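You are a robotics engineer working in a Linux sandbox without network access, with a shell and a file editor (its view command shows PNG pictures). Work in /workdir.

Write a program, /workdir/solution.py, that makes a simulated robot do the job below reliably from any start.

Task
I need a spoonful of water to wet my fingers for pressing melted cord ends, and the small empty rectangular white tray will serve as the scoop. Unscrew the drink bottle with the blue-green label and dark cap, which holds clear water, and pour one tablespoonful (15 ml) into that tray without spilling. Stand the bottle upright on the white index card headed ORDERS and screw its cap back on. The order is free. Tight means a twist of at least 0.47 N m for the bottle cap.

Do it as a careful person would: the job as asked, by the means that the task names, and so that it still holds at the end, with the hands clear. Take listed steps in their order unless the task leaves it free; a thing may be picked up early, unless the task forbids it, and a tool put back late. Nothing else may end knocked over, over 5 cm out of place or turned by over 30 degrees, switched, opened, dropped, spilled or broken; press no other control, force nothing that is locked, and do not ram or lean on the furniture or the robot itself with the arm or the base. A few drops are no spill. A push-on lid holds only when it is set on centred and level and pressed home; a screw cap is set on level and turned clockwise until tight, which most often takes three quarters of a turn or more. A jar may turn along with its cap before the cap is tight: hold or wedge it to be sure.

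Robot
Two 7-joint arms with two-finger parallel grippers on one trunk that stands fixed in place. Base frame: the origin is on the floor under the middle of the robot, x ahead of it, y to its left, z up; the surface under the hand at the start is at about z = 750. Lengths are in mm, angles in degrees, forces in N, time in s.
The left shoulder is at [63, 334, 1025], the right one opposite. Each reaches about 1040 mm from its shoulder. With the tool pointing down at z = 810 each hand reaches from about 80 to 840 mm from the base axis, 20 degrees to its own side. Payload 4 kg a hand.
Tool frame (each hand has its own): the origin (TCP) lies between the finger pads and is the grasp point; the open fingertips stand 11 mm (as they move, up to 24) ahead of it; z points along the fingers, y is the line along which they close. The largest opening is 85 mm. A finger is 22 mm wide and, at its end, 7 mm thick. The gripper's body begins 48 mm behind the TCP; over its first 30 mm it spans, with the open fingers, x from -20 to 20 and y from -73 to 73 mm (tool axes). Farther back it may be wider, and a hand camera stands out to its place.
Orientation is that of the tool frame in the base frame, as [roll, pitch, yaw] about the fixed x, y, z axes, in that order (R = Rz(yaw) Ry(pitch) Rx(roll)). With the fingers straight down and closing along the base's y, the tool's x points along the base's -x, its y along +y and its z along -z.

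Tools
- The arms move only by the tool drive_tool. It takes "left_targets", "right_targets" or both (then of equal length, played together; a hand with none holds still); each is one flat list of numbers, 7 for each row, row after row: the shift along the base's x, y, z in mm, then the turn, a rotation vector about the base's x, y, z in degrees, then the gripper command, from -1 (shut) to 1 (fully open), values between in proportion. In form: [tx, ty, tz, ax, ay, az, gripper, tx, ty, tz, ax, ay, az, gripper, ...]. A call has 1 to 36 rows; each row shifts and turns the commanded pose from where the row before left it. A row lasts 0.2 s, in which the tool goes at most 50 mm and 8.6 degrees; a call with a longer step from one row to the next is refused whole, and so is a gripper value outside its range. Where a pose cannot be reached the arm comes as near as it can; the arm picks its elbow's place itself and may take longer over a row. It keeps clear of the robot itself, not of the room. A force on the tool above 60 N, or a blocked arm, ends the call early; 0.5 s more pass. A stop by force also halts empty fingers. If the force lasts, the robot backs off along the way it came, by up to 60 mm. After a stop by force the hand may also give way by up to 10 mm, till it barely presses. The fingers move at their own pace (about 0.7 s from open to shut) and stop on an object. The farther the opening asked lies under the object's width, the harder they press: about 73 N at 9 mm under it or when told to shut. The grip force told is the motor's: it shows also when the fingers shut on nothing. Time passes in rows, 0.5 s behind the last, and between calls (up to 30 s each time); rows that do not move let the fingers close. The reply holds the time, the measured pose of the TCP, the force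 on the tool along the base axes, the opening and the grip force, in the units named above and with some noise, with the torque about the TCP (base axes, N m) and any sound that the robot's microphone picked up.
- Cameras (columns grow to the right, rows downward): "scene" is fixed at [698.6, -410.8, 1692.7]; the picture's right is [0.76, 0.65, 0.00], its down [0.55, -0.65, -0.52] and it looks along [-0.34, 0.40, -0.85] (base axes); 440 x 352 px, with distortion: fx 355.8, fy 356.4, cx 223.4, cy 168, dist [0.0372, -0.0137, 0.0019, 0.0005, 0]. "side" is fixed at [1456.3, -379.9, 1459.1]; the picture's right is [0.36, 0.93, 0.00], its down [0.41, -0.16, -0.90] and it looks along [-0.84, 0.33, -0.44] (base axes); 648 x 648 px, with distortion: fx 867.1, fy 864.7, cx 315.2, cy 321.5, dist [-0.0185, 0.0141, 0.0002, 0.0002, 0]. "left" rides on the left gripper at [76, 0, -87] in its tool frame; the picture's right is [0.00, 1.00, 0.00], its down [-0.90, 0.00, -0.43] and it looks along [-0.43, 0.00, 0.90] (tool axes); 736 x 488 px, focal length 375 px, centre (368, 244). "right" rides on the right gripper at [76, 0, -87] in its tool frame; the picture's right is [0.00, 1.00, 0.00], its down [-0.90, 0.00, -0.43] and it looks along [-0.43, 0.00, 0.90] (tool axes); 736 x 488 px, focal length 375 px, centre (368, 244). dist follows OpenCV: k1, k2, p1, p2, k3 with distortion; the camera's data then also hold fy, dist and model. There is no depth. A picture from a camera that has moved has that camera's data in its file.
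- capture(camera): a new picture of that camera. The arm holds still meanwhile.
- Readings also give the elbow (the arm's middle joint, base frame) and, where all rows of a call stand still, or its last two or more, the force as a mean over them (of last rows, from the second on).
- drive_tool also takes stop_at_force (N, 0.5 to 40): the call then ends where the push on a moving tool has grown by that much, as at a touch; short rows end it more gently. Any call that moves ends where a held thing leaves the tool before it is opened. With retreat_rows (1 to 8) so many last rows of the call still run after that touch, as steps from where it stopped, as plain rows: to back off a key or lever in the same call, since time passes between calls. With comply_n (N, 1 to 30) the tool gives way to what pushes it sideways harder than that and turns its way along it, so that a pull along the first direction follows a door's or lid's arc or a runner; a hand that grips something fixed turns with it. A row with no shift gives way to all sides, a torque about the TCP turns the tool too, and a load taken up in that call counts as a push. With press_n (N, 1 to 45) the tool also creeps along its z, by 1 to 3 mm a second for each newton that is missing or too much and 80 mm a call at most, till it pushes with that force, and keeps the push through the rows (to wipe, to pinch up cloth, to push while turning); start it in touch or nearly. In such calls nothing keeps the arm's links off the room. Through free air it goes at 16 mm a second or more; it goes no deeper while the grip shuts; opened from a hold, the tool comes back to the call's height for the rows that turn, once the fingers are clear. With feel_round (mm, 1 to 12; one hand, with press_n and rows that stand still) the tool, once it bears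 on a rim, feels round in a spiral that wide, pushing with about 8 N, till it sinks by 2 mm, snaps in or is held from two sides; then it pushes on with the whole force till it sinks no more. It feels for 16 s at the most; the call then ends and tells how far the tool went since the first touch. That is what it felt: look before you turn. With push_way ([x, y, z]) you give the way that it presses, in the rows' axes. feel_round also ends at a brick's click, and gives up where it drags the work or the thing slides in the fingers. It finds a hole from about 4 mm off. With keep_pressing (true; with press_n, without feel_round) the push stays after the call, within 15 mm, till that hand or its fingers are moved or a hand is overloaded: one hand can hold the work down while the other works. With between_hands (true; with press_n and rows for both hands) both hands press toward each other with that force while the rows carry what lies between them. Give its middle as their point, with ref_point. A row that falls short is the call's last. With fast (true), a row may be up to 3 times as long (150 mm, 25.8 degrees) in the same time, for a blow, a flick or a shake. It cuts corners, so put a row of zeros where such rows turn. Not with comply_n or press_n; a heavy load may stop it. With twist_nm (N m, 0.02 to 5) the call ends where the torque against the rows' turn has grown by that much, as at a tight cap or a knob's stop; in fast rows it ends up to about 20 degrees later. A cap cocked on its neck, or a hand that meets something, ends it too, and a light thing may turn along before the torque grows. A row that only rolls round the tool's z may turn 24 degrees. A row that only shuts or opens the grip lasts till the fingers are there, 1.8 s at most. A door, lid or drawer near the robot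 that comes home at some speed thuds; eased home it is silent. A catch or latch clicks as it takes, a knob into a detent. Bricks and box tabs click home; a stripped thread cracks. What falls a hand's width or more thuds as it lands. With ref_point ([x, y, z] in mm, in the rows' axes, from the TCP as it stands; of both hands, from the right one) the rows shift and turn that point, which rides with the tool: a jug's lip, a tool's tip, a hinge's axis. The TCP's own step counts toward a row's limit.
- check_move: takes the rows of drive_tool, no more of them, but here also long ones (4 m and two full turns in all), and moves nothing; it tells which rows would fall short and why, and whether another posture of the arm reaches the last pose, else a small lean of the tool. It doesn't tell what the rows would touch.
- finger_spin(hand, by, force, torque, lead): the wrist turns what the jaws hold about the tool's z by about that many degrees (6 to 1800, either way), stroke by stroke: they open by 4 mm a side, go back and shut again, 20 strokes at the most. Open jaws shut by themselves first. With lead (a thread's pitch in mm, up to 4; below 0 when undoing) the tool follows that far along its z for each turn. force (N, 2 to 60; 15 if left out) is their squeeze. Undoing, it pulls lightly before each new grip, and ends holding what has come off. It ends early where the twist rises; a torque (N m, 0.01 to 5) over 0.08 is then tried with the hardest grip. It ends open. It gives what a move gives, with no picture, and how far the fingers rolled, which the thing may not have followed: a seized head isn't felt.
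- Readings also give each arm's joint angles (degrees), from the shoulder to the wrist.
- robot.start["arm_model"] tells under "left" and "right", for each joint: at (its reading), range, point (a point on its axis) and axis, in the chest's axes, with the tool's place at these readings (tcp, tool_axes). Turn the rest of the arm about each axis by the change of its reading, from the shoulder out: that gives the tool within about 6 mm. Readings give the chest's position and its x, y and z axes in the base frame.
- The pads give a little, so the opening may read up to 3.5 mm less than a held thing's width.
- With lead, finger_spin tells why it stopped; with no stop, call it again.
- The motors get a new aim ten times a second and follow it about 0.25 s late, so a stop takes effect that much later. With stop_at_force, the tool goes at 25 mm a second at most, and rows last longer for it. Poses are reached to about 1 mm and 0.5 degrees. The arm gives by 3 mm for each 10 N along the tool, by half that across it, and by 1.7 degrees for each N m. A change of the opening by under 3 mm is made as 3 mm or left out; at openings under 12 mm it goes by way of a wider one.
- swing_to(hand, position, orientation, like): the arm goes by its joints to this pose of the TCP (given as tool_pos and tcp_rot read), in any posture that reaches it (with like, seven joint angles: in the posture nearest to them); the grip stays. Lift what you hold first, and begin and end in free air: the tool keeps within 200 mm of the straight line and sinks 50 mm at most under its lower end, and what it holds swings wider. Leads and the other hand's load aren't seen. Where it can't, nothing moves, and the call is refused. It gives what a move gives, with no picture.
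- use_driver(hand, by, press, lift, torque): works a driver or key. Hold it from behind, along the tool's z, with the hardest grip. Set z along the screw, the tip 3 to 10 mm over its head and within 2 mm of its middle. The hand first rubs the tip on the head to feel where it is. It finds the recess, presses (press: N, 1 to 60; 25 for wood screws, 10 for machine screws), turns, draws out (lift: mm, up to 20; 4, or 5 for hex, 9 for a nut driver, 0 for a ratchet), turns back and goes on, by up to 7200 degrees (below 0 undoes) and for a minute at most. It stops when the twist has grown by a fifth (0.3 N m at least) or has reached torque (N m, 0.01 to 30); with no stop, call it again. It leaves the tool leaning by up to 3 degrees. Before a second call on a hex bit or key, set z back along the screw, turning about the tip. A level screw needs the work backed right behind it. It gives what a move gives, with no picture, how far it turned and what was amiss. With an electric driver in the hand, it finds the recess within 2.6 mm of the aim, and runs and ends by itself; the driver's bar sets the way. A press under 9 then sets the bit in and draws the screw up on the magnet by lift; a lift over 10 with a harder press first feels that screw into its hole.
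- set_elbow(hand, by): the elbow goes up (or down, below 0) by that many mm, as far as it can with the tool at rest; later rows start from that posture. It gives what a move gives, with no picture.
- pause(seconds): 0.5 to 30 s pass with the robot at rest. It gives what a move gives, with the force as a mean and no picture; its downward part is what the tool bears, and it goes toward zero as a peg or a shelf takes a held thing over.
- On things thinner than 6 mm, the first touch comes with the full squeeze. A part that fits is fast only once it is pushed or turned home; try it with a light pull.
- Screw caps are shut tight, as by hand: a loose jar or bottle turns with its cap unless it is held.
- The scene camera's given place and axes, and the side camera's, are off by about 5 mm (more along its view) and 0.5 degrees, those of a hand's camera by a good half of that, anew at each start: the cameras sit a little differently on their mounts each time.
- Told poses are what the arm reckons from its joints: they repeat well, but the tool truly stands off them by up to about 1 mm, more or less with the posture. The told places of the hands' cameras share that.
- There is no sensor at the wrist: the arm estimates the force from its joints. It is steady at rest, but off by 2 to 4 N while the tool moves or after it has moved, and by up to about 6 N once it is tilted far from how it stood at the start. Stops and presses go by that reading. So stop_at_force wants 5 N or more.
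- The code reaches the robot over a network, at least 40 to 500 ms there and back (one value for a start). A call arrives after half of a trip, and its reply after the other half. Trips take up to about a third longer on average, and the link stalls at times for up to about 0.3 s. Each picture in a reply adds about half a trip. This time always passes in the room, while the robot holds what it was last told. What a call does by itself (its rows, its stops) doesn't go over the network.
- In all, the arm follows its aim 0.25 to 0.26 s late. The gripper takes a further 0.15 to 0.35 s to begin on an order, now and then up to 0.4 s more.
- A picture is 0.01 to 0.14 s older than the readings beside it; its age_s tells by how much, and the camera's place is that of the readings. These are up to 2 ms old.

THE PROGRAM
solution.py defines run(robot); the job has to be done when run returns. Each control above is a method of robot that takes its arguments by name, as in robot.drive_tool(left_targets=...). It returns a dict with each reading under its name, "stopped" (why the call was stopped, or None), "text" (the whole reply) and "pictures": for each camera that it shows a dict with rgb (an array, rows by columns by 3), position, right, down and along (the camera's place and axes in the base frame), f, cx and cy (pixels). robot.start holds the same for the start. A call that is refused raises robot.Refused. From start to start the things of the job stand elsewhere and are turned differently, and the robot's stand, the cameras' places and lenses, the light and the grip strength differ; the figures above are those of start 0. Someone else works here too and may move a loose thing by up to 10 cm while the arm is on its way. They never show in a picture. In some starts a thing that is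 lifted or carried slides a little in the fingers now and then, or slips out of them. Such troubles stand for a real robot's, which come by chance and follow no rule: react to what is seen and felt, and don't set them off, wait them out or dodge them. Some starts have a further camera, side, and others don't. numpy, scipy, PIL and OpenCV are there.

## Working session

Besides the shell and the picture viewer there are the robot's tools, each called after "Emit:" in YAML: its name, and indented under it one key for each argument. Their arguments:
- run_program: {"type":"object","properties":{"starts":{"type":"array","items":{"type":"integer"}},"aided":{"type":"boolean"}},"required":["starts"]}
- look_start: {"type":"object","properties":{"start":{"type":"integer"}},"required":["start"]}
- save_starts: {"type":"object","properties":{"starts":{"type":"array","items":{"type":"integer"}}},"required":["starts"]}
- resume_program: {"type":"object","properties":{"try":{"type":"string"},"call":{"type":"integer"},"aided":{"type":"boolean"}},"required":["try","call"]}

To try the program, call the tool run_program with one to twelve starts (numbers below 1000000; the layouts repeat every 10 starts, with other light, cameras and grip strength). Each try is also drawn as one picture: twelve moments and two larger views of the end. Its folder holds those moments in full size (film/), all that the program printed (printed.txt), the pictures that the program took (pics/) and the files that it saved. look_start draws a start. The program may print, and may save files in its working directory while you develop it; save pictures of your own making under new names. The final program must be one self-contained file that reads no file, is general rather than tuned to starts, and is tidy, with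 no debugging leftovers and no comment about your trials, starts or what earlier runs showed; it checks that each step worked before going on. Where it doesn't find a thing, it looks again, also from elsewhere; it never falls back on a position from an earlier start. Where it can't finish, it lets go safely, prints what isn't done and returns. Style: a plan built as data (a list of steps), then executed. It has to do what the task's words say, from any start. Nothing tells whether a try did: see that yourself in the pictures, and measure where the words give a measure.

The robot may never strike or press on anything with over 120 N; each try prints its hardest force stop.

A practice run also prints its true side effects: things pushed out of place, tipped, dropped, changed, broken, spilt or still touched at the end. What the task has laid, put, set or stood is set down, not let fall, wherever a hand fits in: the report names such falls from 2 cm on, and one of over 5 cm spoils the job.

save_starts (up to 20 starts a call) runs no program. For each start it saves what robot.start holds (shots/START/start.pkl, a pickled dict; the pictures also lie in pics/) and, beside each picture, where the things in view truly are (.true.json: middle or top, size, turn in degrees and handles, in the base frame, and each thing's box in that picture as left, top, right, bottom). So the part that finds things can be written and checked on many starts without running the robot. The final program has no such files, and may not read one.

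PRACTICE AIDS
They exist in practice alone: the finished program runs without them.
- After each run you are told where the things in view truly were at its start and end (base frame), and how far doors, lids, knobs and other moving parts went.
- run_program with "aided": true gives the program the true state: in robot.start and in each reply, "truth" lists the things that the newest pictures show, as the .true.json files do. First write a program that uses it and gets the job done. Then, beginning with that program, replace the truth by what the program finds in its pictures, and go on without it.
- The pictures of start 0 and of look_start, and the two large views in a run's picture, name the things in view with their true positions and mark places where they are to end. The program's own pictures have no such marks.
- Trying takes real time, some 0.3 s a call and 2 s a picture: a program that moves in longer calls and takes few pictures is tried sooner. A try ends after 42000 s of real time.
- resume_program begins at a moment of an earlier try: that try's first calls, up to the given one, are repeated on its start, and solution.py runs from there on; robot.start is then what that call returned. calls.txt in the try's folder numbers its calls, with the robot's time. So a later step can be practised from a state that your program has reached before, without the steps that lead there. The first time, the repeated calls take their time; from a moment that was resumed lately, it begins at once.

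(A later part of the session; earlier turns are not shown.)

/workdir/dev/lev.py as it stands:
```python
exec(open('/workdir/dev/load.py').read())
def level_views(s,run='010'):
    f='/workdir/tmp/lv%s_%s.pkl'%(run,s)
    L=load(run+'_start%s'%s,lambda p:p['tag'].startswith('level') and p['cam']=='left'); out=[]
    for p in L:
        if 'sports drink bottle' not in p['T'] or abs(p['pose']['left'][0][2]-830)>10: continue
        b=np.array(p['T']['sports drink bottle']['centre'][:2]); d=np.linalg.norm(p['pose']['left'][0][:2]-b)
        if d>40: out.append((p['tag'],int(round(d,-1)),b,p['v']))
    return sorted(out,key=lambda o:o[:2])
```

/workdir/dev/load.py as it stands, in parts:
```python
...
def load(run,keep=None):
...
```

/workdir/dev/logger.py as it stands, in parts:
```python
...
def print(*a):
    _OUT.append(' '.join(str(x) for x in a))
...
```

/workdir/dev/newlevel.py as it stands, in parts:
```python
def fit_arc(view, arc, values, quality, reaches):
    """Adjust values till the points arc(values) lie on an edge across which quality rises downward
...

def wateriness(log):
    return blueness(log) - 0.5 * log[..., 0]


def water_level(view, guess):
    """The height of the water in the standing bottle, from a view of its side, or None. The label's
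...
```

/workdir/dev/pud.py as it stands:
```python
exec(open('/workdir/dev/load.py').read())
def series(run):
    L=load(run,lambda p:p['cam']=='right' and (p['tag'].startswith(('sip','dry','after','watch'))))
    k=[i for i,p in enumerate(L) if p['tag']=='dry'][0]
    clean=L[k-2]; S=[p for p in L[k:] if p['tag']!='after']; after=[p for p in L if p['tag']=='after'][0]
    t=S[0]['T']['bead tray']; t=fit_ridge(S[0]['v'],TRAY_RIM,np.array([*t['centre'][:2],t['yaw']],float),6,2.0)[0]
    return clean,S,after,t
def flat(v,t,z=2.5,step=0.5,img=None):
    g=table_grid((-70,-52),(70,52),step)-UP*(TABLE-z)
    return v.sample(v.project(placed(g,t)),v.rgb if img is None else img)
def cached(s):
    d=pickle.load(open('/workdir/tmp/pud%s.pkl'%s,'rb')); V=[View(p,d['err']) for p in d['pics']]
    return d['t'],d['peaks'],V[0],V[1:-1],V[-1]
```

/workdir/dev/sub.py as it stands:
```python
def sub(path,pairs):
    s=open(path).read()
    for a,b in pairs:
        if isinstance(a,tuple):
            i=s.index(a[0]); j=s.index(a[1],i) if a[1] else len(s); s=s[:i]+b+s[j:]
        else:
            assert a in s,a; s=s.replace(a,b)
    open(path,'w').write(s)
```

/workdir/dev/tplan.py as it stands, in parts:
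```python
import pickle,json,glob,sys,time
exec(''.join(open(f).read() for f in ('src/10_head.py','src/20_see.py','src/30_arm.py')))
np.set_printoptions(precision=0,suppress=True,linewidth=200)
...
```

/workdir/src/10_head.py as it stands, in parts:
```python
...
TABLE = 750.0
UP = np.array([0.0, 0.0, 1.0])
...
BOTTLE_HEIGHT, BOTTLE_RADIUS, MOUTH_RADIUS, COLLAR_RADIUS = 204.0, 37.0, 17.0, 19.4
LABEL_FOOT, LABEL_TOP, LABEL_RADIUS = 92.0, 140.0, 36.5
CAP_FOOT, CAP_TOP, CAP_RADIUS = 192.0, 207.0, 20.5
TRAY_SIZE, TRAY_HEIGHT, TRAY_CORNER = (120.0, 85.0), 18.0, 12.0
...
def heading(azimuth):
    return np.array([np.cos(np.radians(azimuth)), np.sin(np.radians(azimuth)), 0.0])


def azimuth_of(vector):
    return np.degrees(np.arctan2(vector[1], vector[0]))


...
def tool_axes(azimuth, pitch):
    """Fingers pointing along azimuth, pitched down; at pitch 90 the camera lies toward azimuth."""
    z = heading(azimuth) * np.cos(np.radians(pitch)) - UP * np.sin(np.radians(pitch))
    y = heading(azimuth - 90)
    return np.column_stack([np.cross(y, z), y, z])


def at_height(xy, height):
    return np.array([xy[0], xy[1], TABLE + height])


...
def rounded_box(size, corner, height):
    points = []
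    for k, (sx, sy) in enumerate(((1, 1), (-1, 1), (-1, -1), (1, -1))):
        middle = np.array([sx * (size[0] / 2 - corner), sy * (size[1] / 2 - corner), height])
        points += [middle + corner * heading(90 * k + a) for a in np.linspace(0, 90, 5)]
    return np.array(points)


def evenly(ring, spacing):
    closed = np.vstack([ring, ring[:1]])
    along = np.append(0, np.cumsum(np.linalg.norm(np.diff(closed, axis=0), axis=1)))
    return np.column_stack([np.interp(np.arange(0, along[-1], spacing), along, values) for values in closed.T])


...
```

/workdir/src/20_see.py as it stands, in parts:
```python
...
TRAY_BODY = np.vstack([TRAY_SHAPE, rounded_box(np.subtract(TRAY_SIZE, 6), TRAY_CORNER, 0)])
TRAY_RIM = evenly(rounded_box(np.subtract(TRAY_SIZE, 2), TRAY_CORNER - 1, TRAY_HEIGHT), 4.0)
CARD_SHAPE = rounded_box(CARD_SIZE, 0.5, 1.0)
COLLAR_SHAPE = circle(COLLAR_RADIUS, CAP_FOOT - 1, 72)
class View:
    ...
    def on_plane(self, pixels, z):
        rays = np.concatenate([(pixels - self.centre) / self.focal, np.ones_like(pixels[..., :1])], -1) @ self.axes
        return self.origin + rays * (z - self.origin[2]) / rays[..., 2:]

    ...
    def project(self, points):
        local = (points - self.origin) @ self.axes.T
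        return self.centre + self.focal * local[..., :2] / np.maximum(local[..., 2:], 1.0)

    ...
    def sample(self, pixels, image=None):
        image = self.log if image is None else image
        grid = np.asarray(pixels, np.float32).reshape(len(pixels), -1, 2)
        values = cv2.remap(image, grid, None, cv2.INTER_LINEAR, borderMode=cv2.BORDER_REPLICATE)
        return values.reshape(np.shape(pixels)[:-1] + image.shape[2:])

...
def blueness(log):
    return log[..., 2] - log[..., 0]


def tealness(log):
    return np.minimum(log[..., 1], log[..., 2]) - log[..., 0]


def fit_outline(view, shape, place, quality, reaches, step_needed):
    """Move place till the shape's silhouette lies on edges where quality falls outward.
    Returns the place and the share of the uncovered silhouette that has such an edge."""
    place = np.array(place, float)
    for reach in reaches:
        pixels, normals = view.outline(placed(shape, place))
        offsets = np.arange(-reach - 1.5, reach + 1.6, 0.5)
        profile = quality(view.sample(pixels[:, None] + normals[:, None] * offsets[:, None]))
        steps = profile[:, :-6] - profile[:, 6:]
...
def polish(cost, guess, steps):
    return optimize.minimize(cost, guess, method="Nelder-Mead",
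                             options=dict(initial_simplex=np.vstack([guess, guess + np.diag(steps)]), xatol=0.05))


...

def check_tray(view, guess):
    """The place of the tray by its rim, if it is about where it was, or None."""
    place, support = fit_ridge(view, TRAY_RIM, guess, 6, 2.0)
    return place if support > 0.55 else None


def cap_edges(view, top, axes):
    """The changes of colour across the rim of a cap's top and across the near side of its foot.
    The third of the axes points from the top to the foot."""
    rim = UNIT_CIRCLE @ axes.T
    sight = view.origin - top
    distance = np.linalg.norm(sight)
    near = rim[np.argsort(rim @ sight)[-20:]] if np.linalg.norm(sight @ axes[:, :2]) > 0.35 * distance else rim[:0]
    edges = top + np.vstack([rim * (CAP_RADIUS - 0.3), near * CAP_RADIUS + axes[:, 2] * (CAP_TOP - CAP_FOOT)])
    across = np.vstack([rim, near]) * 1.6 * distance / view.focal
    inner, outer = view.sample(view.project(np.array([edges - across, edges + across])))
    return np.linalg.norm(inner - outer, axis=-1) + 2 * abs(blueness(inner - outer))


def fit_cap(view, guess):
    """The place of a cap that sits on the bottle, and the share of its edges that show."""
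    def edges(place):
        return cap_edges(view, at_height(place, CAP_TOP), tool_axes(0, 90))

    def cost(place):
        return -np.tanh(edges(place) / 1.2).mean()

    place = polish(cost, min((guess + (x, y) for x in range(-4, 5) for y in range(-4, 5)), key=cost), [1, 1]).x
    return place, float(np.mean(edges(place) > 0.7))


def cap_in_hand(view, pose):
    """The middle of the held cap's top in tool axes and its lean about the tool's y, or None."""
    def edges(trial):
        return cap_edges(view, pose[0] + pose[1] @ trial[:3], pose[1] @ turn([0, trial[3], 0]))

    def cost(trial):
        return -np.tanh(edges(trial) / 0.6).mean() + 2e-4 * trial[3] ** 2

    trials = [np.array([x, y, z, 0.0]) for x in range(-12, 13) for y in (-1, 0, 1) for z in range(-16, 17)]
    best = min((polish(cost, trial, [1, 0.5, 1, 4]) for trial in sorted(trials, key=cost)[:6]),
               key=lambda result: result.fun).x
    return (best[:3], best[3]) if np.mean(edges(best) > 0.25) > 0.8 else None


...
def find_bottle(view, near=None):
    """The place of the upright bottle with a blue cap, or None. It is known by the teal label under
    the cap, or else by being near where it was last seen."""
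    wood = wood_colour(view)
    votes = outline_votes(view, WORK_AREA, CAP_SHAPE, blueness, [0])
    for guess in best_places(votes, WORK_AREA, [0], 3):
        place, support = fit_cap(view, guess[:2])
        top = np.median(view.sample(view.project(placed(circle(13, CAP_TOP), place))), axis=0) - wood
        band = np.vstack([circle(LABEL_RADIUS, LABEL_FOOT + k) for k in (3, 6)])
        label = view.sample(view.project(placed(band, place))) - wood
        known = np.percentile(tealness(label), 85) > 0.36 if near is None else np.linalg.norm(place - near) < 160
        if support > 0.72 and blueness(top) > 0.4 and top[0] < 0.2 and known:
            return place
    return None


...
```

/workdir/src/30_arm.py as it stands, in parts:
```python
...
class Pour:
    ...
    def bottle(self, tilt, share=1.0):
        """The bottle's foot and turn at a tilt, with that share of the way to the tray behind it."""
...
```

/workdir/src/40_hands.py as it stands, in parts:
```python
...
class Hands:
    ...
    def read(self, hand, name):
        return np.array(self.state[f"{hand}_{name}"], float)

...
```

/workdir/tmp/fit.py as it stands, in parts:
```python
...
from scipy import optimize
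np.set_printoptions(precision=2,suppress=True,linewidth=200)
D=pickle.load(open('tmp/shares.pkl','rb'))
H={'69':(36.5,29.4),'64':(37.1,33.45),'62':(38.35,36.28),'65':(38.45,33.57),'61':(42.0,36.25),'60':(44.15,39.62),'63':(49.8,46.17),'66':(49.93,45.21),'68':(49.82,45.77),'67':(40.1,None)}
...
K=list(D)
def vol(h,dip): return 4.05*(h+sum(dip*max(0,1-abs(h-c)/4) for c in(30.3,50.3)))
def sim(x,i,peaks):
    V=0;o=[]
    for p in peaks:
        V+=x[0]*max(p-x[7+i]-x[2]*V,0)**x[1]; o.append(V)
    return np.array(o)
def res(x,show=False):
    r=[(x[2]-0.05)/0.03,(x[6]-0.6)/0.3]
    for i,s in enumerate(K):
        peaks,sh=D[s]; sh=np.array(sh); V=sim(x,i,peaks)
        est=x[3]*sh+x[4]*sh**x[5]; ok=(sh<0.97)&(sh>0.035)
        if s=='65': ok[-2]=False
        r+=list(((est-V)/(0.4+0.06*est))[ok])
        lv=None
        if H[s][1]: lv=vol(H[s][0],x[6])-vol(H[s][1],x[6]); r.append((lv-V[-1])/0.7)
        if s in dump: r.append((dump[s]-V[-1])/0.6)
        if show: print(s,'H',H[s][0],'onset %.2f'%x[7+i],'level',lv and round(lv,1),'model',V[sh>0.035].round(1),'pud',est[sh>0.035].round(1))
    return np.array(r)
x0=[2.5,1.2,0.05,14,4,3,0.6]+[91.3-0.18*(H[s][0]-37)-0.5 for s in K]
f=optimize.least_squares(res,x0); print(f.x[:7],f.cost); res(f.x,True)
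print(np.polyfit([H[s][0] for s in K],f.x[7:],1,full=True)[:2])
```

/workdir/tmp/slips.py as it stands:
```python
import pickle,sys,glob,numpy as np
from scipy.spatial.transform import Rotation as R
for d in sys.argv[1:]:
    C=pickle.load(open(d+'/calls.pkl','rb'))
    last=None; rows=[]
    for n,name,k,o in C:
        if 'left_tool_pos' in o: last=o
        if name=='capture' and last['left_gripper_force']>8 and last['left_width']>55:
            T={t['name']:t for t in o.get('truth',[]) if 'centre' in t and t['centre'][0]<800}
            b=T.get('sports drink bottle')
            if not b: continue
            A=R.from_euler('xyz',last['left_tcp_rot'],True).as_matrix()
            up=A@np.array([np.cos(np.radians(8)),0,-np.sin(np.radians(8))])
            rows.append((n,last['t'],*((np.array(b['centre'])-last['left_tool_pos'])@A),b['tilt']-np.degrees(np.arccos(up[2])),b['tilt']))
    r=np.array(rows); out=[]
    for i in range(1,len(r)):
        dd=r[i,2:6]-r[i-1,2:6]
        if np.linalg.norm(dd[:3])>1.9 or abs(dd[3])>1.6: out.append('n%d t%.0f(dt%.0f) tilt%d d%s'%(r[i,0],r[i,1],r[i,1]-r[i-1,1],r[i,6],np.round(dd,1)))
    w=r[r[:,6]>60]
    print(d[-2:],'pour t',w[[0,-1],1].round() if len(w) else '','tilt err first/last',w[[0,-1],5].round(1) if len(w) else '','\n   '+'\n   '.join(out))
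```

View /workdir/tmp/a.png

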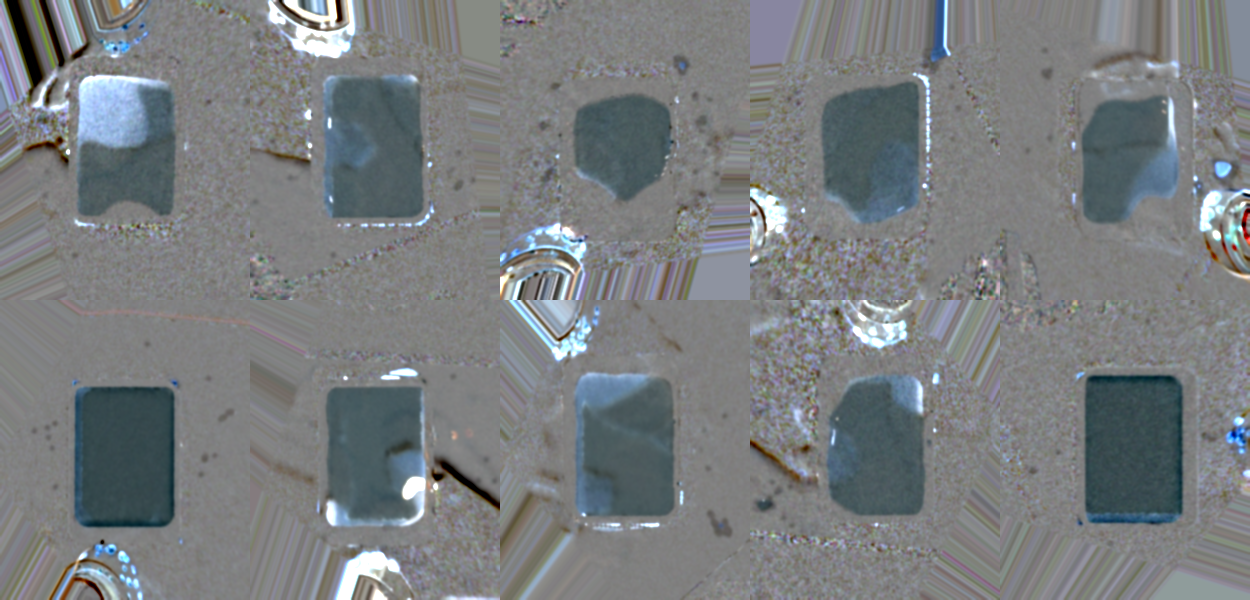

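```bash
cd /workdir
python3 tmp/slips.py runs/010* 2>/dev/null | grep -v 'tilt0' | cut -c1-90
cat > tmp/a.py <<'E'
exec(open('/workdir/dev/pud.py').read())
T=[]
for s in '60 63 65 66'.split():
    L=load('010_start'+s,lambda p:p['cam']=='left' and p['tag'] in('dry','wet'))
    T.append(np.vstack([cv2.resize(p['rgb'],None,fx=0.42,fy=0.42,interpolation=cv2.INTER_AREA) for p in L]))
cv2.imwrite('tmp/a.png',np.hstack(T)[...,::-1])
for s in '60 61 62 63 64 65 66 67 68 69'.split():
    t,peaks,clean,S,after=cached(s); o=s
    for v in (clean,S[0],S[-1]):
        p,sup=fit_outline(v,TRAY_BODY,t,whiteness,(7,5,3,3),0.1); o+=' | %.2f %s'%(sup,np.round(p-t,1))
    o+=' neg '+' '.join('%.2f/%.0f'%(lambda r:(r[1],np.linalg.norm(r[0][:2]-t[:2])))(fit_outline(S[0],TRAY_BODY,t+d,whiteness,(7,5,3,3),0.1)) for d in ([10,0,0],[0,20,0],[-30,30,0]))
    print(o)
E
python3 tmp/a.py
```

```text
60 pour t [159. 202.] tilt err first/last [-0.3  0.5] 
61 pour t [174. 234.] tilt err first/last [ 0.  -0.6] 
62 pour t [155. 192.] tilt err first/last [-0.2  0.5] 
63 pour t [163. 197.] tilt err first/last [0.2 0.3] 
   n54 t163(dt10) tilt85 d[-1.5  2.6  0.1  0.4]
64 pour t [170. 222.] tilt err first/last [0.3 0.4] 
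   n55 t170(dt11) tilt85 d[0.1 1.8 0.6 0.3]
65 pour t [162. 210.] tilt err first/last [-0.2 -0.4] 
66 pour t [183. 233.] tilt err first/last [-0.4 -0.4] 
67 pour t [186. 238.] tilt err first/last [ 0.5 -0.4] 
   n69 t186(dt10) tilt85 d[-2.4  0.8 -0.8  0.6]
68 pour t [169. 205.] tilt err first/last [ 0.1 -0.1] 
   
69 pour t [162. 217.] tilt err first/last [-0.4  0.4] 
   
60 | 0.81 [-0.6 -0.3  0.3] | 0.71 [-1.6 -0.8  0.3] | 0.78 [-1.2 -0.7  0.3] neg 0.18/5 0.28/16 0.00/42
61 | 0.76 [ 0. -1.  1.] | 0.70 [ 0.1 -1.1  1. ] | 0.73 [ 0.1 -1.1  1. ] neg 0.29/10 0.21/14 0.00/42
62 | 0.96 [ 0.  -0.1  0.2] | 0.86 [ 0.  -0.2  0.1] | 0.86 [ 0.2 -0.2  0.2] neg 0.53/10 0.28/16 0.00/42
63 | 0.56 [ 0.3 -0.9 -0.1] | 0.56 [ 0.4 -1.  -0.1] | 0.56 [ 0.4 -1.  -0.1] neg 0.24/8 0.24/22 0.12/44
64 | 0.69 [ 0.1 -0.5  0.7] | 0.76 [ 0.1 -0.3  0. ] | 0.74 [ 0.2 -0.2  0. ] neg 0.65/2 0.16/17 0.23/30
65 | 0.70 [ 0.9  0.1 -0.2] | 0.71 [ 0.8  0.1 -0.3] | 0.70 [ 0.8  0.1 -0.3] neg 0.70/2 0.32/18 0.11/41
66 | 0.92 [-0.3 -0.   0.5] | 0.93 [-0.3 -0.1  0.4] | 0.90 [-0.3 -0.1  0.4] neg 0.68/4 0.29/21 0.00/42
67 | 0.68 [ 1.  -0.4 -0.2] | 0.77 [ 0.8 -0.5  0.1] | 0.77 [ 0.9 -0.5  0.1] neg 0.45/5 0.19/21 0.31/35
68 | 0.80 [ 0.1 -0.1  0.4] | 0.76 [-0.2 -0.1  0.2] | 0.76 [-0.  -0.1  0.3] neg 0.47/8 0.30/16 0.22/37
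69 | 0.99 [-0.3 -0.3  0.1] | 0.99 [-0.3 -0.3  0.1] | 0.98 [-0.3 -0.3  0.1] neg 0.28/10 0.48/16 0.00/42
```

View /workdir/tmp/a.png

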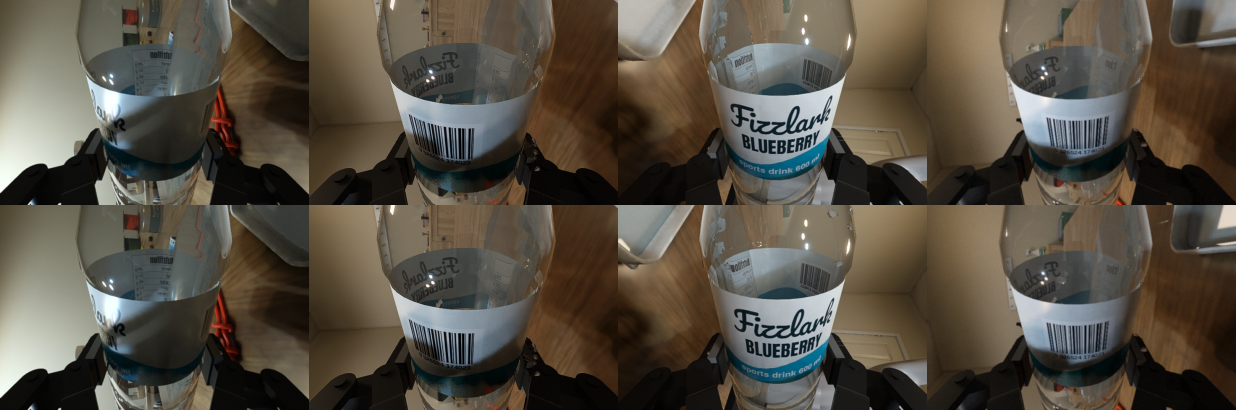

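```bash
cd /workdir && python3 - <<'E'
exec(open('dev/sub.py').read())
nl=open('dev/newlevel.py').read(); fit_arc=nl[:nl.index('def wateriness')]
sub('src/20_see.py',[
('def fit_outline(','''def wateriness(log):
    return blueness(log) - 0.5 * log[..., 0]


def fit_outline('''),
('TRAY_RIM = evenly(rounded_box(np.subtract(TRAY_SIZE, 2), TRAY_CORNER - 1, TRAY_HEIGHT), 4.0)\n',''),
(('def check_tray','def cap_edges'),'''def check_tray(view, guess):
    """The place of the tray, if it is about where it was, or None."""
    place, support = fit_outline(view, TRAY_BODY, guess, whiteness, (7, 5, 3, 3), 0.1)
    return place if support > 0.45 and np.linalg.norm(place - guess) < 7 else None


'''+fit_arc+'''def far_side(view, place, span):
    """Directions from a round thing's middle to the part of it that lies away from the camera."""
    away = azimuth_of(at_height(place, 0) - view.origin)
    return np.array([heading(away + angle) for angle in np.arange(-span, span + 1, 2.0)])


def find_label(view):
    """The middle of the lower edge of the label, in a view of the standing bottle's side, or None."""
    patches, count = ndimage.label(tealness(view.log) > 0.5)
    rows, columns = np.nonzero(patches == 1 + np.argmax(np.bincount(patches.ravel(), minlength=2)[1:]))
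    if len(rows) < 300:
        return None
    lowest = np.array([columns[rows >= rows.max() - 2].mean(), rows.max()])
    nearest = view.on_plane(lowest, TABLE + LABEL_FOOT)
    middle = nearest + LABEL_RADIUS * far_side(view, nearest, 0)[0]
    for free, span, reaches in ((2, 60, (10, 4)), (3, 78, (3, 2, 2))):
        rim = middle - LABEL_RADIUS * far_side(view, middle, span)
        shift, support = fit_arc(view, lambda by: rim + by @ np.eye(3)[:free], np.zeros(free),
                                 lambda log: -tealness(log), reaches)
        middle = middle + shift @ np.eye(3)[:free]
    return middle if support > 0.6 and abs(middle[2] - TABLE - LABEL_FOOT) < 8 else None


def water_in_bottle(view, label):
    """The millilitres in the standing bottle, by how far the water's far edge lies under the label, or None."""
    def edge(height, span):
        return label + (height - LABEL_FOOT) * UP + LABEL_RADIUS * far_side(view, label, span)

    heights = np.arange(18, 58, 0.25)
    profile = wateriness(view.sample(view.project(np.array([edge(height, 60) for height in heights]))))
    rises = -ndimage.gaussian_filter1d(profile, 3, axis=0, order=1)
    guess = heights[np.argmax(np.percentile(rises, 30, axis=1))]
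    (height,), support = fit_arc(view, lambda values: edge(values[0], 40), [guess], wateriness, (3, 2, 2))
    in_groove = np.maximum(0, 1 - abs(height - GROOVE_HEIGHTS) / 4).sum()
    return ML_PER_MM * (height + 0.55 * in_groove) if support > 0.35 else None


def slid_in_fingers(before, now):
    """Whether the label of the held bottle has shifted between two views of the holding hand's camera."""
    def pattern(view):
        grey = view.log.mean(axis=-1)
        return np.clip(cv2.GaussianBlur(grey, (0, 0), 1.5) - cv2.GaussianBlur(grey, (0, 0), 5), -0.1, 0.1)

    old, new, reach, shifts = pattern(before), pattern(now), 35, []
    for top in (200, 330):
        fit = cv2.matchTemplate(new[top - reach:top + 115 + reach, 290:450], old[top:top + 115, 300:440], cv2.TM_CCOEFF_NORMED)
        shifts.append(abs(np.argmax(fit.max(axis=1)) - reach))
    return max(shifts) > 7


'''),
(('def fit_cap','def cap_in_hand'),'''def fit_cap(view, guess):
    """The place of a cap that sits on the bottle, screwed home or loose, and the share of its edges that show."""
    def fit(height):
        def edges(place):
            return cap_edges(view, at_height(place, height), tool_axes(0, 90))

        def cost(place):
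            return -np.tanh(edges(place) / 1.2).mean()

        best = polish(cost, min((guess + (x, y) for x in range(-4, 5) for y in range(-4, 5)), key=cost), [1, 1])
        return best.fun + 0.005 * (height - CAP_TOP), best.x, float(np.mean(edges(best.x) > 0.7))

    return min(map(fit, (CAP_TOP, CAP_TOP + 3)), key=lambda found: found[0])[1:]


''')])
sub('src/10_head.py',[('CAP_FOOT, CAP_TOP','GROOVE_HEIGHTS, ML_PER_MM = np.array([28.0, 48.0]), 4.0\nCAP_FOOT, CAP_TOP')])
E
sed -i 's/    patches, count = ndimage.label(tealness(view.log) > 0.5)/    patches = ndimage.label(tealness(view.log) > 0.5)[0]/' src/20_see.py
cat > tmp/a.py <<'E'
exec(open('/workdir/dev/lev.py').read())
V=pickle.load(open('tmp/lv010.pkl','rb')); GROOVE_HEIGHTS=np.array([-50.]); H={}
for s in V:
    o=''; H[s]=[[],[]]
    for tag,d,b,v in V[s]:
        v.rgb=v.rgb.astype(np.float32); v.log=v.log.astype(np.float32)
        l=find_label(v); a=far_side(v,b,0)[0]; h=water_in_bottle(v,l)/ML_PER_MM; H[s][int(tag[-1])].append(h)
        o+='| %s along%5.1f side%5.1f z%.1f H%.2f '%(tag[-1],(l[:2]-b)@a[:2],np.cross(a,l-at_height(b,0))[2],l[2]-TABLE,h)
    print(s,o); H[s]=[np.mean(x) if x else None for x in H[s]]
pickle.dump(H,open('tmp/H.pkl','wb'))
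L=load('010_start67',lambda p:p['cam']=='right' and p['tag'] in('reach_for_cap','screw_on','take_bottle'))
print([None if r is None else np.round(r-p['T']['bottle cap']['centre'][:2],1).tolist() for p in L if 'bottle cap' in p['T'] for r in [find_bottle(p['v'],np.array([501,96.]))]])
for s in '60 63 65 66'.split():
    a,b=[p['v'] for p in load('010_start'+s,lambda p:p['cam']=='left' and p['tag'] in('dry','wet'))]; print(slid_in_fingers(a,b),end=' ')
E
python3 tmp/a.py
```

```text
69 | 0 along  3.4 side  0.3 z91.8 H34.35 | 0 along  6.3 side  0.3 z91.0 H33.99 | 1 along  2.6 side  0.3 z92.3 H27.18 | 1 along  5.5 side  0.4 z91.3 H26.83 
64 | 0 along  4.5 side -0.3 z92.6 H34.94 | 0 along  4.9 side -0.4 z93.5 H34.51 | 1 along  4.7 side -0.5 z92.9 H31.23 | 1 along  4.9 side -0.2 z93.7 H30.91 
62 | 0 along  4.5 side -0.4 z91.4 H35.99 | 0 along  5.6 side -0.1 z92.1 H35.90 | 1 along  2.8 side -0.7 z92.4 H34.05 | 1 along  4.8 side -0.2 z92.1 H33.72 
65 | 0 along  6.2 side  0.1 z90.8 H36.16 | 0 along  8.6 side  0.7 z90.8 H35.95 | 1 along  6.9 side  0.1 z90.6 H31.45 | 1 along  9.9 side  0.8 z90.5 H30.77 
67 | 0 along -0.0 side -0.8 z94.8 H37.79 | 0 along  2.0 side -0.5 z94.2 H37.57 
61 | 0 along  1.4 side -0.1 z92.5 H39.63 | 0 along  0.9 side  0.3 z93.2 H39.59 | 1 along  1.1 side  0.1 z92.5 H33.90 | 1 along  0.5 side  0.3 z93.1 H33.81 
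60 | 0 along  4.0 side -0.2 z92.2 H41.91 | 0 along  6.8 side -0.3 z91.9 H41.59 | 1 along  3.0 side -0.4 z92.6 H37.50 | 1 along  6.9 side -0.4 z91.7 H36.94 
63 | 0 along -1.7 side -2.8 z92.2 H47.59 | 0 along  3.7 side -2.6 z91.1 H47.21 | 1 along -2.9 side -2.5 z92.7 H44.00 | 1 along  4.1 side -2.3 z90.4 H43.48 
66 | 0 along  2.3 side -0.9 z91.7 H47.67 | 0 along  3.5 side -0.9 z92.0 H47.39 | 1 along  2.9 side -1.0 z91.5 H42.93 | 1 along  3.0 side -1.2 z92.1 H42.69 
68 | 0 along  0.2 side  0.7 z92.8 H47.60 | 0 along  4.1 side  0.5 z91.9 H47.24 | 1 along  1.0 side  1.1 z92.4 H43.57 | 1 along  4.8 side  1.0 z91.2 H43.18 
[[-1.9, -1.3], [-1.6, -0.7], [-1.4, -0.9], [-1.5, -0.7], [-1.6, -0.9], [-1.7, -0.3]]
False False False False 
```

```bash
cd /workdir && sed -i 's/LABEL_FOOT, LABEL_TOP, LABEL_RADIUS = 92.0, 140.0, 36.5/LABEL_FOOT, LABEL_RADIUS = 94.0, 35.8/; s/np.array(\[28.0, 48.0\]), 4.0/np.array([30.5, 50.5]), 4.0/' src/10_head.py && sed -i 's/LABEL_FOOT + k) for k in (3, 6)/LABEL_FOOT + k) for k in (1, 4)/; s/heights = np.arange(18, 58, 0.25)/heights = np.arange(20, 60, 0.25)/' src/20_see.py && grep -n LABEL_TOP src/*.py; python3 tmp/a.py | cut -c1-45,80-125 | head -11
python3 - <<'E'
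import re
s=open('/workdir/tmp/fit.py').read()
s=re.sub(r"H=\{.*\n","H=pickle.load(open('tmp/H.pkl','rb'))\n",s)
s=s.replace("4.05*(h+sum(dip*max(0,1-abs(h-c)/4) for c in(30.3,50.3)))","4.0*(h+sum(dip*max(0,1-abs(h-c)/4) for c in(30.5,50.5)))")
s=s.replace("V+=x[0]*max(p-x[7+i]-x[2]*V,0)**x[1]","V+=2.5*np.exp((p-x[7+i]-x[2]*V)/x[1])").replace("x0=[2.5,1.2,0.05,14,4,3,0.6]+[91.3-0.18*(H[s][0]-37)-0.5","x0=[2.5,0.7,0.05,14,4,3,0.6]+[92.3-0.18*(H[s][0]-37)")
s=s.replace("r=[(x[2]","r=[x[0]-2.5,(x[2]").replace("        if show: print","        if 0: print").replace("np.polyfit([H[s][0] for s in K]","np.polyfit([vol(H[s][0],0.55)-170 for s in K]").replace('precision=2','precision=4')
open('/workdir/tmp/fit.py','w').write(s)
E
python3 tmp/fit.py
```

```text
69 | 0 along -0.0 side  0.3 z93.2 H37.46 | 0 | 1 along -0.7 side  0.3 z93.7 H30.42 | 1 alon
64 | 0 along  1.1 side -0.3 z94.0 H38.03 | 0 | 1 along  1.3 side -0.4 z94.3 H34.39 | 1 alon
62 | 0 along  1.0 side -0.3 z92.8 H39.07 | 0 | 1 along -0.6 side -0.7 z93.8 H37.15 | 1 alon
65 | 0 along  2.8 side  0.1 z92.2 H39.22 | 0 | 1 along  3.4 side  0.1 z92.0 H34.62 | 1 alon
67 | 0 along -3.5 side -0.7 z96.2 H40.83 | 0 
61 | 0 along -2.0 side -0.1 z94.0 H42.63 | 0 | 1 along -2.3 side  0.1 z93.9 H37.01 | 1 alon
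60 | 0 along  0.5 side -0.2 z93.7 H44.87 | 0 | 1 along -0.3 side -0.4 z94.0 H40.54 | 1 alon
63 | 0 along -5.1 side -2.7 z93.5 H50.44 | 0 | 1 along -6.2 side -2.5 z94.1 H46.92 | 1 alon
66 | 0 along -1.1 side -0.9 z93.1 H50.51 | 0 | 1 along -0.5 side -1.0 z92.9 H45.87 | 1 alon
68 | 0 along -3.1 side  0.6 z94.1 H50.45 | 0 | 1 along -2.3 side  1.1 z93.8 H46.50 | 1 alon
[[-1.9, -1.3], [-1.6, -0.7], [-1.4, -0.9], [-0.3]]
[ 2.5     0.9643  0.042  16.8349  0.039  -1.0715  0.5432] 26.576572819547735
(array([-0.0499, 91.0561]), array([0.365]))/workdir/tmp/fit.py:18: RuntimeWarning: divide by zero encountered in power
  est=x[3]*sh+x[4]*sh**x[5]; ok=(sh<0.97)&(sh>0.035)
/workdir/tmp/fit.py:20: RuntimeWarning: invalid value encountered in divide
  r+=list(((est-V)/(0.4+0.06*est))[ok])
```

```bash
cd /workdir && sed -i 's/r=\[x\[0\]-2.5,/r=[x[0]-2.5,(x[5]-3)*30,/; s/        if 0: print.*/        if show: print(s,"level",lv and round(lv,1),"model %.1f"%V[-1],"pud-model",(est-V)[ok].round(1))/' tmp/fit.py && python3 tmp/fit.py
```

```text
[ 2.5     0.6503  0.035  11.3631  7.1614  2.9992  0.4057] 21.795788369844807
60 level 17.8 model 17.7 pud-model [ 0.3  0.7  0.7 -0.6 -0.1 -0.3 -0.9]
61 level 22.6 model 22.4 pud-model [-0.5 -0.6 -0.8 -0.5  0.   3.2]
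62 level 8.1 model 8.9 pud-model [-0.1  0.8  0.1  1.  -0.2]
63 level 15.8 model 15.8 pud-model [-0.3 -0.9  0.9 -0.3  0.7  0.1 -0.2]
64 level 14.3 model 13.9 pud-model [ 0.2  0.7  0.  -0.2 -0.2 -1.5]
65 level 19.3 model 19.1 pud-model [-0.2  0.2  0.7 -0.2 -1. ]
66 level 20.1 model 19.7 pud-model [-0.3  0.4  0.2 -0.5 -0.8  0. ]
67 level None model 20.8 pud-model [ 0.3  0.1  0.5 -0.2  0.7  1.9]
68 level 17.4 model 16.8 pud-model [-0.   0.2  0.2 -1.2 -0.7 -0.1]
69 level 26.6 model 25.9 pud-model [ 0.1 -0.2  0.2  0.6 -0.6]
(array([-0.05  , 91.1636]), array([0.3879]))
```

```bash
cd /workdir && cat > src/45_flow.py <<'E'
# ---------------------------------------------------------------- dosing

SPOONFUL, SHORT_BY = 15.0, 1.4
REST_TILT = 84.5
WET_SHARES = np.linspace(0, 1, 51)
PUDDLE_ML = 11.4 * WET_SHARES + 7.2 * WET_SHARES ** 3


class Flow:
    """Reckons what the sips have given. A sip's yield grows steeply with its tilt past an onset.
    The water in the bottle tells the onset roughly; each measurement narrows the belief in it."""

    STEEPNESS, DEGREES_PER_ML = 0.65, 0.035

    def __init__(self, in_bottle):
        offsets = np.arange(-5, 5, 0.02)
        self.onsets = 90.55 - 0.05 * (in_bottle - 170) + offsets
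        self.belief = (1 + (offsets / 0.6) ** 2) ** -2
        self.totals = np.zeros(len(offsets))
        self.gauged, self.seen, self.expected = 0.0, 0.0, np.argmax(self.belief)

    def tilt_for(self, amount, k):
        return self.onsets[k] + self.DEGREES_PER_ML * self.totals[k] + self.STEEPNESS * np.log(amount)

    def next_tilt(self):
        """The tilt of the next sip, or None when it is time to gauge the bottle. Whatever the puddle
        seems to show, the sips may not give much more than the last gauging leads one to expect."""
        best = np.argmax(self.belief)
        missing = SPOONFUL - 0.3 - max(self.totals[best], self.seen)
        allowed = self.gauged + 1.4 * (SPOONFUL - self.gauged) - self.totals[self.expected]
        if min(missing, allowed) < 0.8:
            return None
        amount = min(missing, max(0.6 * missing, 2.5), 1.5 + self.totals[best], 4.0)
        return min(self.tilt_for(amount, best), self.tilt_for(allowed, self.expected))

    def weigh(self, amount, doubt):
        self.belief *= (1 + ((self.totals - amount) / (2 * doubt)) ** 2) ** -2.5
        self.belief /= self.belief.max()

    def sipped(self, tilt):
        self.totals += np.minimum(np.exp((tilt - self.tilt_for(1.0, slice(None))) / self.STEEPNESS), 40)

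    def saw(self, share):
        """Take in the share of the tray's floor that has got wet since the last gauging."""
        share += np.interp(self.gauged, PUDDLE_ML, WET_SHARES)
        self.seen = max(self.seen, np.interp(share, WET_SHARES, PUDDLE_ML))
        self.weigh(self.seen, 0.4 + 0.06 * self.seen)

    def gauge(self, amount):
        """Take in how much is missing from the bottle. A new grip blurs the onset a little."""
        self.weigh(amount, 0.6)
        self.belief = ndimage.gaussian_filter1d(self.belief, 8)
        self.gauged = self.seen = self.totals[:] = max(amount, 0.0)
        self.expected = np.argmax(self.belief)


E
cat > tmp/sim.py <<'E'
exec(open('src/10_head.py').read()); exec(open('src/45_flow.py').read())
rng=np.random.default_rng(0)
def one(off=0.25,blind=False):
    on=90.55+rng.normal(0,off); f=Flow(170+rng.normal(0,1)); V=0; film=np.exp(rng.normal(0,0.07)); n=0; lb=rng.normal(0,0.7)
    for r in range(6):
        o=on+rng.normal(0,0.1); s0=np.interp(V/film,PUDDLE_ML,WET_SHARES)
        while (t:=f.next_tilt()) is not None:
            f.sipped(t); n+=1; V+=min(np.exp((t-o-0.035*V)/0.65+rng.normal(0,0.15)),20)
            f.saw(0 if blind else max(0,np.interp(V/film*np.exp(rng.normal(0,0.08)),PUDDLE_ML,WET_SHARES)-s0+abs(rng.normal(0,0.02))))
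        f.gauge(V+lb+rng.normal(0,0.4))
        if f.gauged>SPOONFUL-SHORT_BY: break
    return V,r+1,n
for k in ((0.25,False),(0.8,False),(0.25,True)):
    R=np.array([one(*k) for _ in range(1500)]); print(k,np.percentile(R[:,0],[0.5,5,50,95,99.5]).round(1),np.bincount(R[:,1].astype(int))[1:],R[:,2].mean().round(1))
E
python3 tmp/sim.py
```

```text
(0.25, False) [12.5 13.2 14.7 16.5 17.4] [848 580  72] 5.6
(0.8, False) [12.4 13.2 14.8 17.  20. ] [628 700 160  12] 5.5
(0.25, True) [13.3 14.9 23.3 50.5 53.4] [1332  168] 3.2
```

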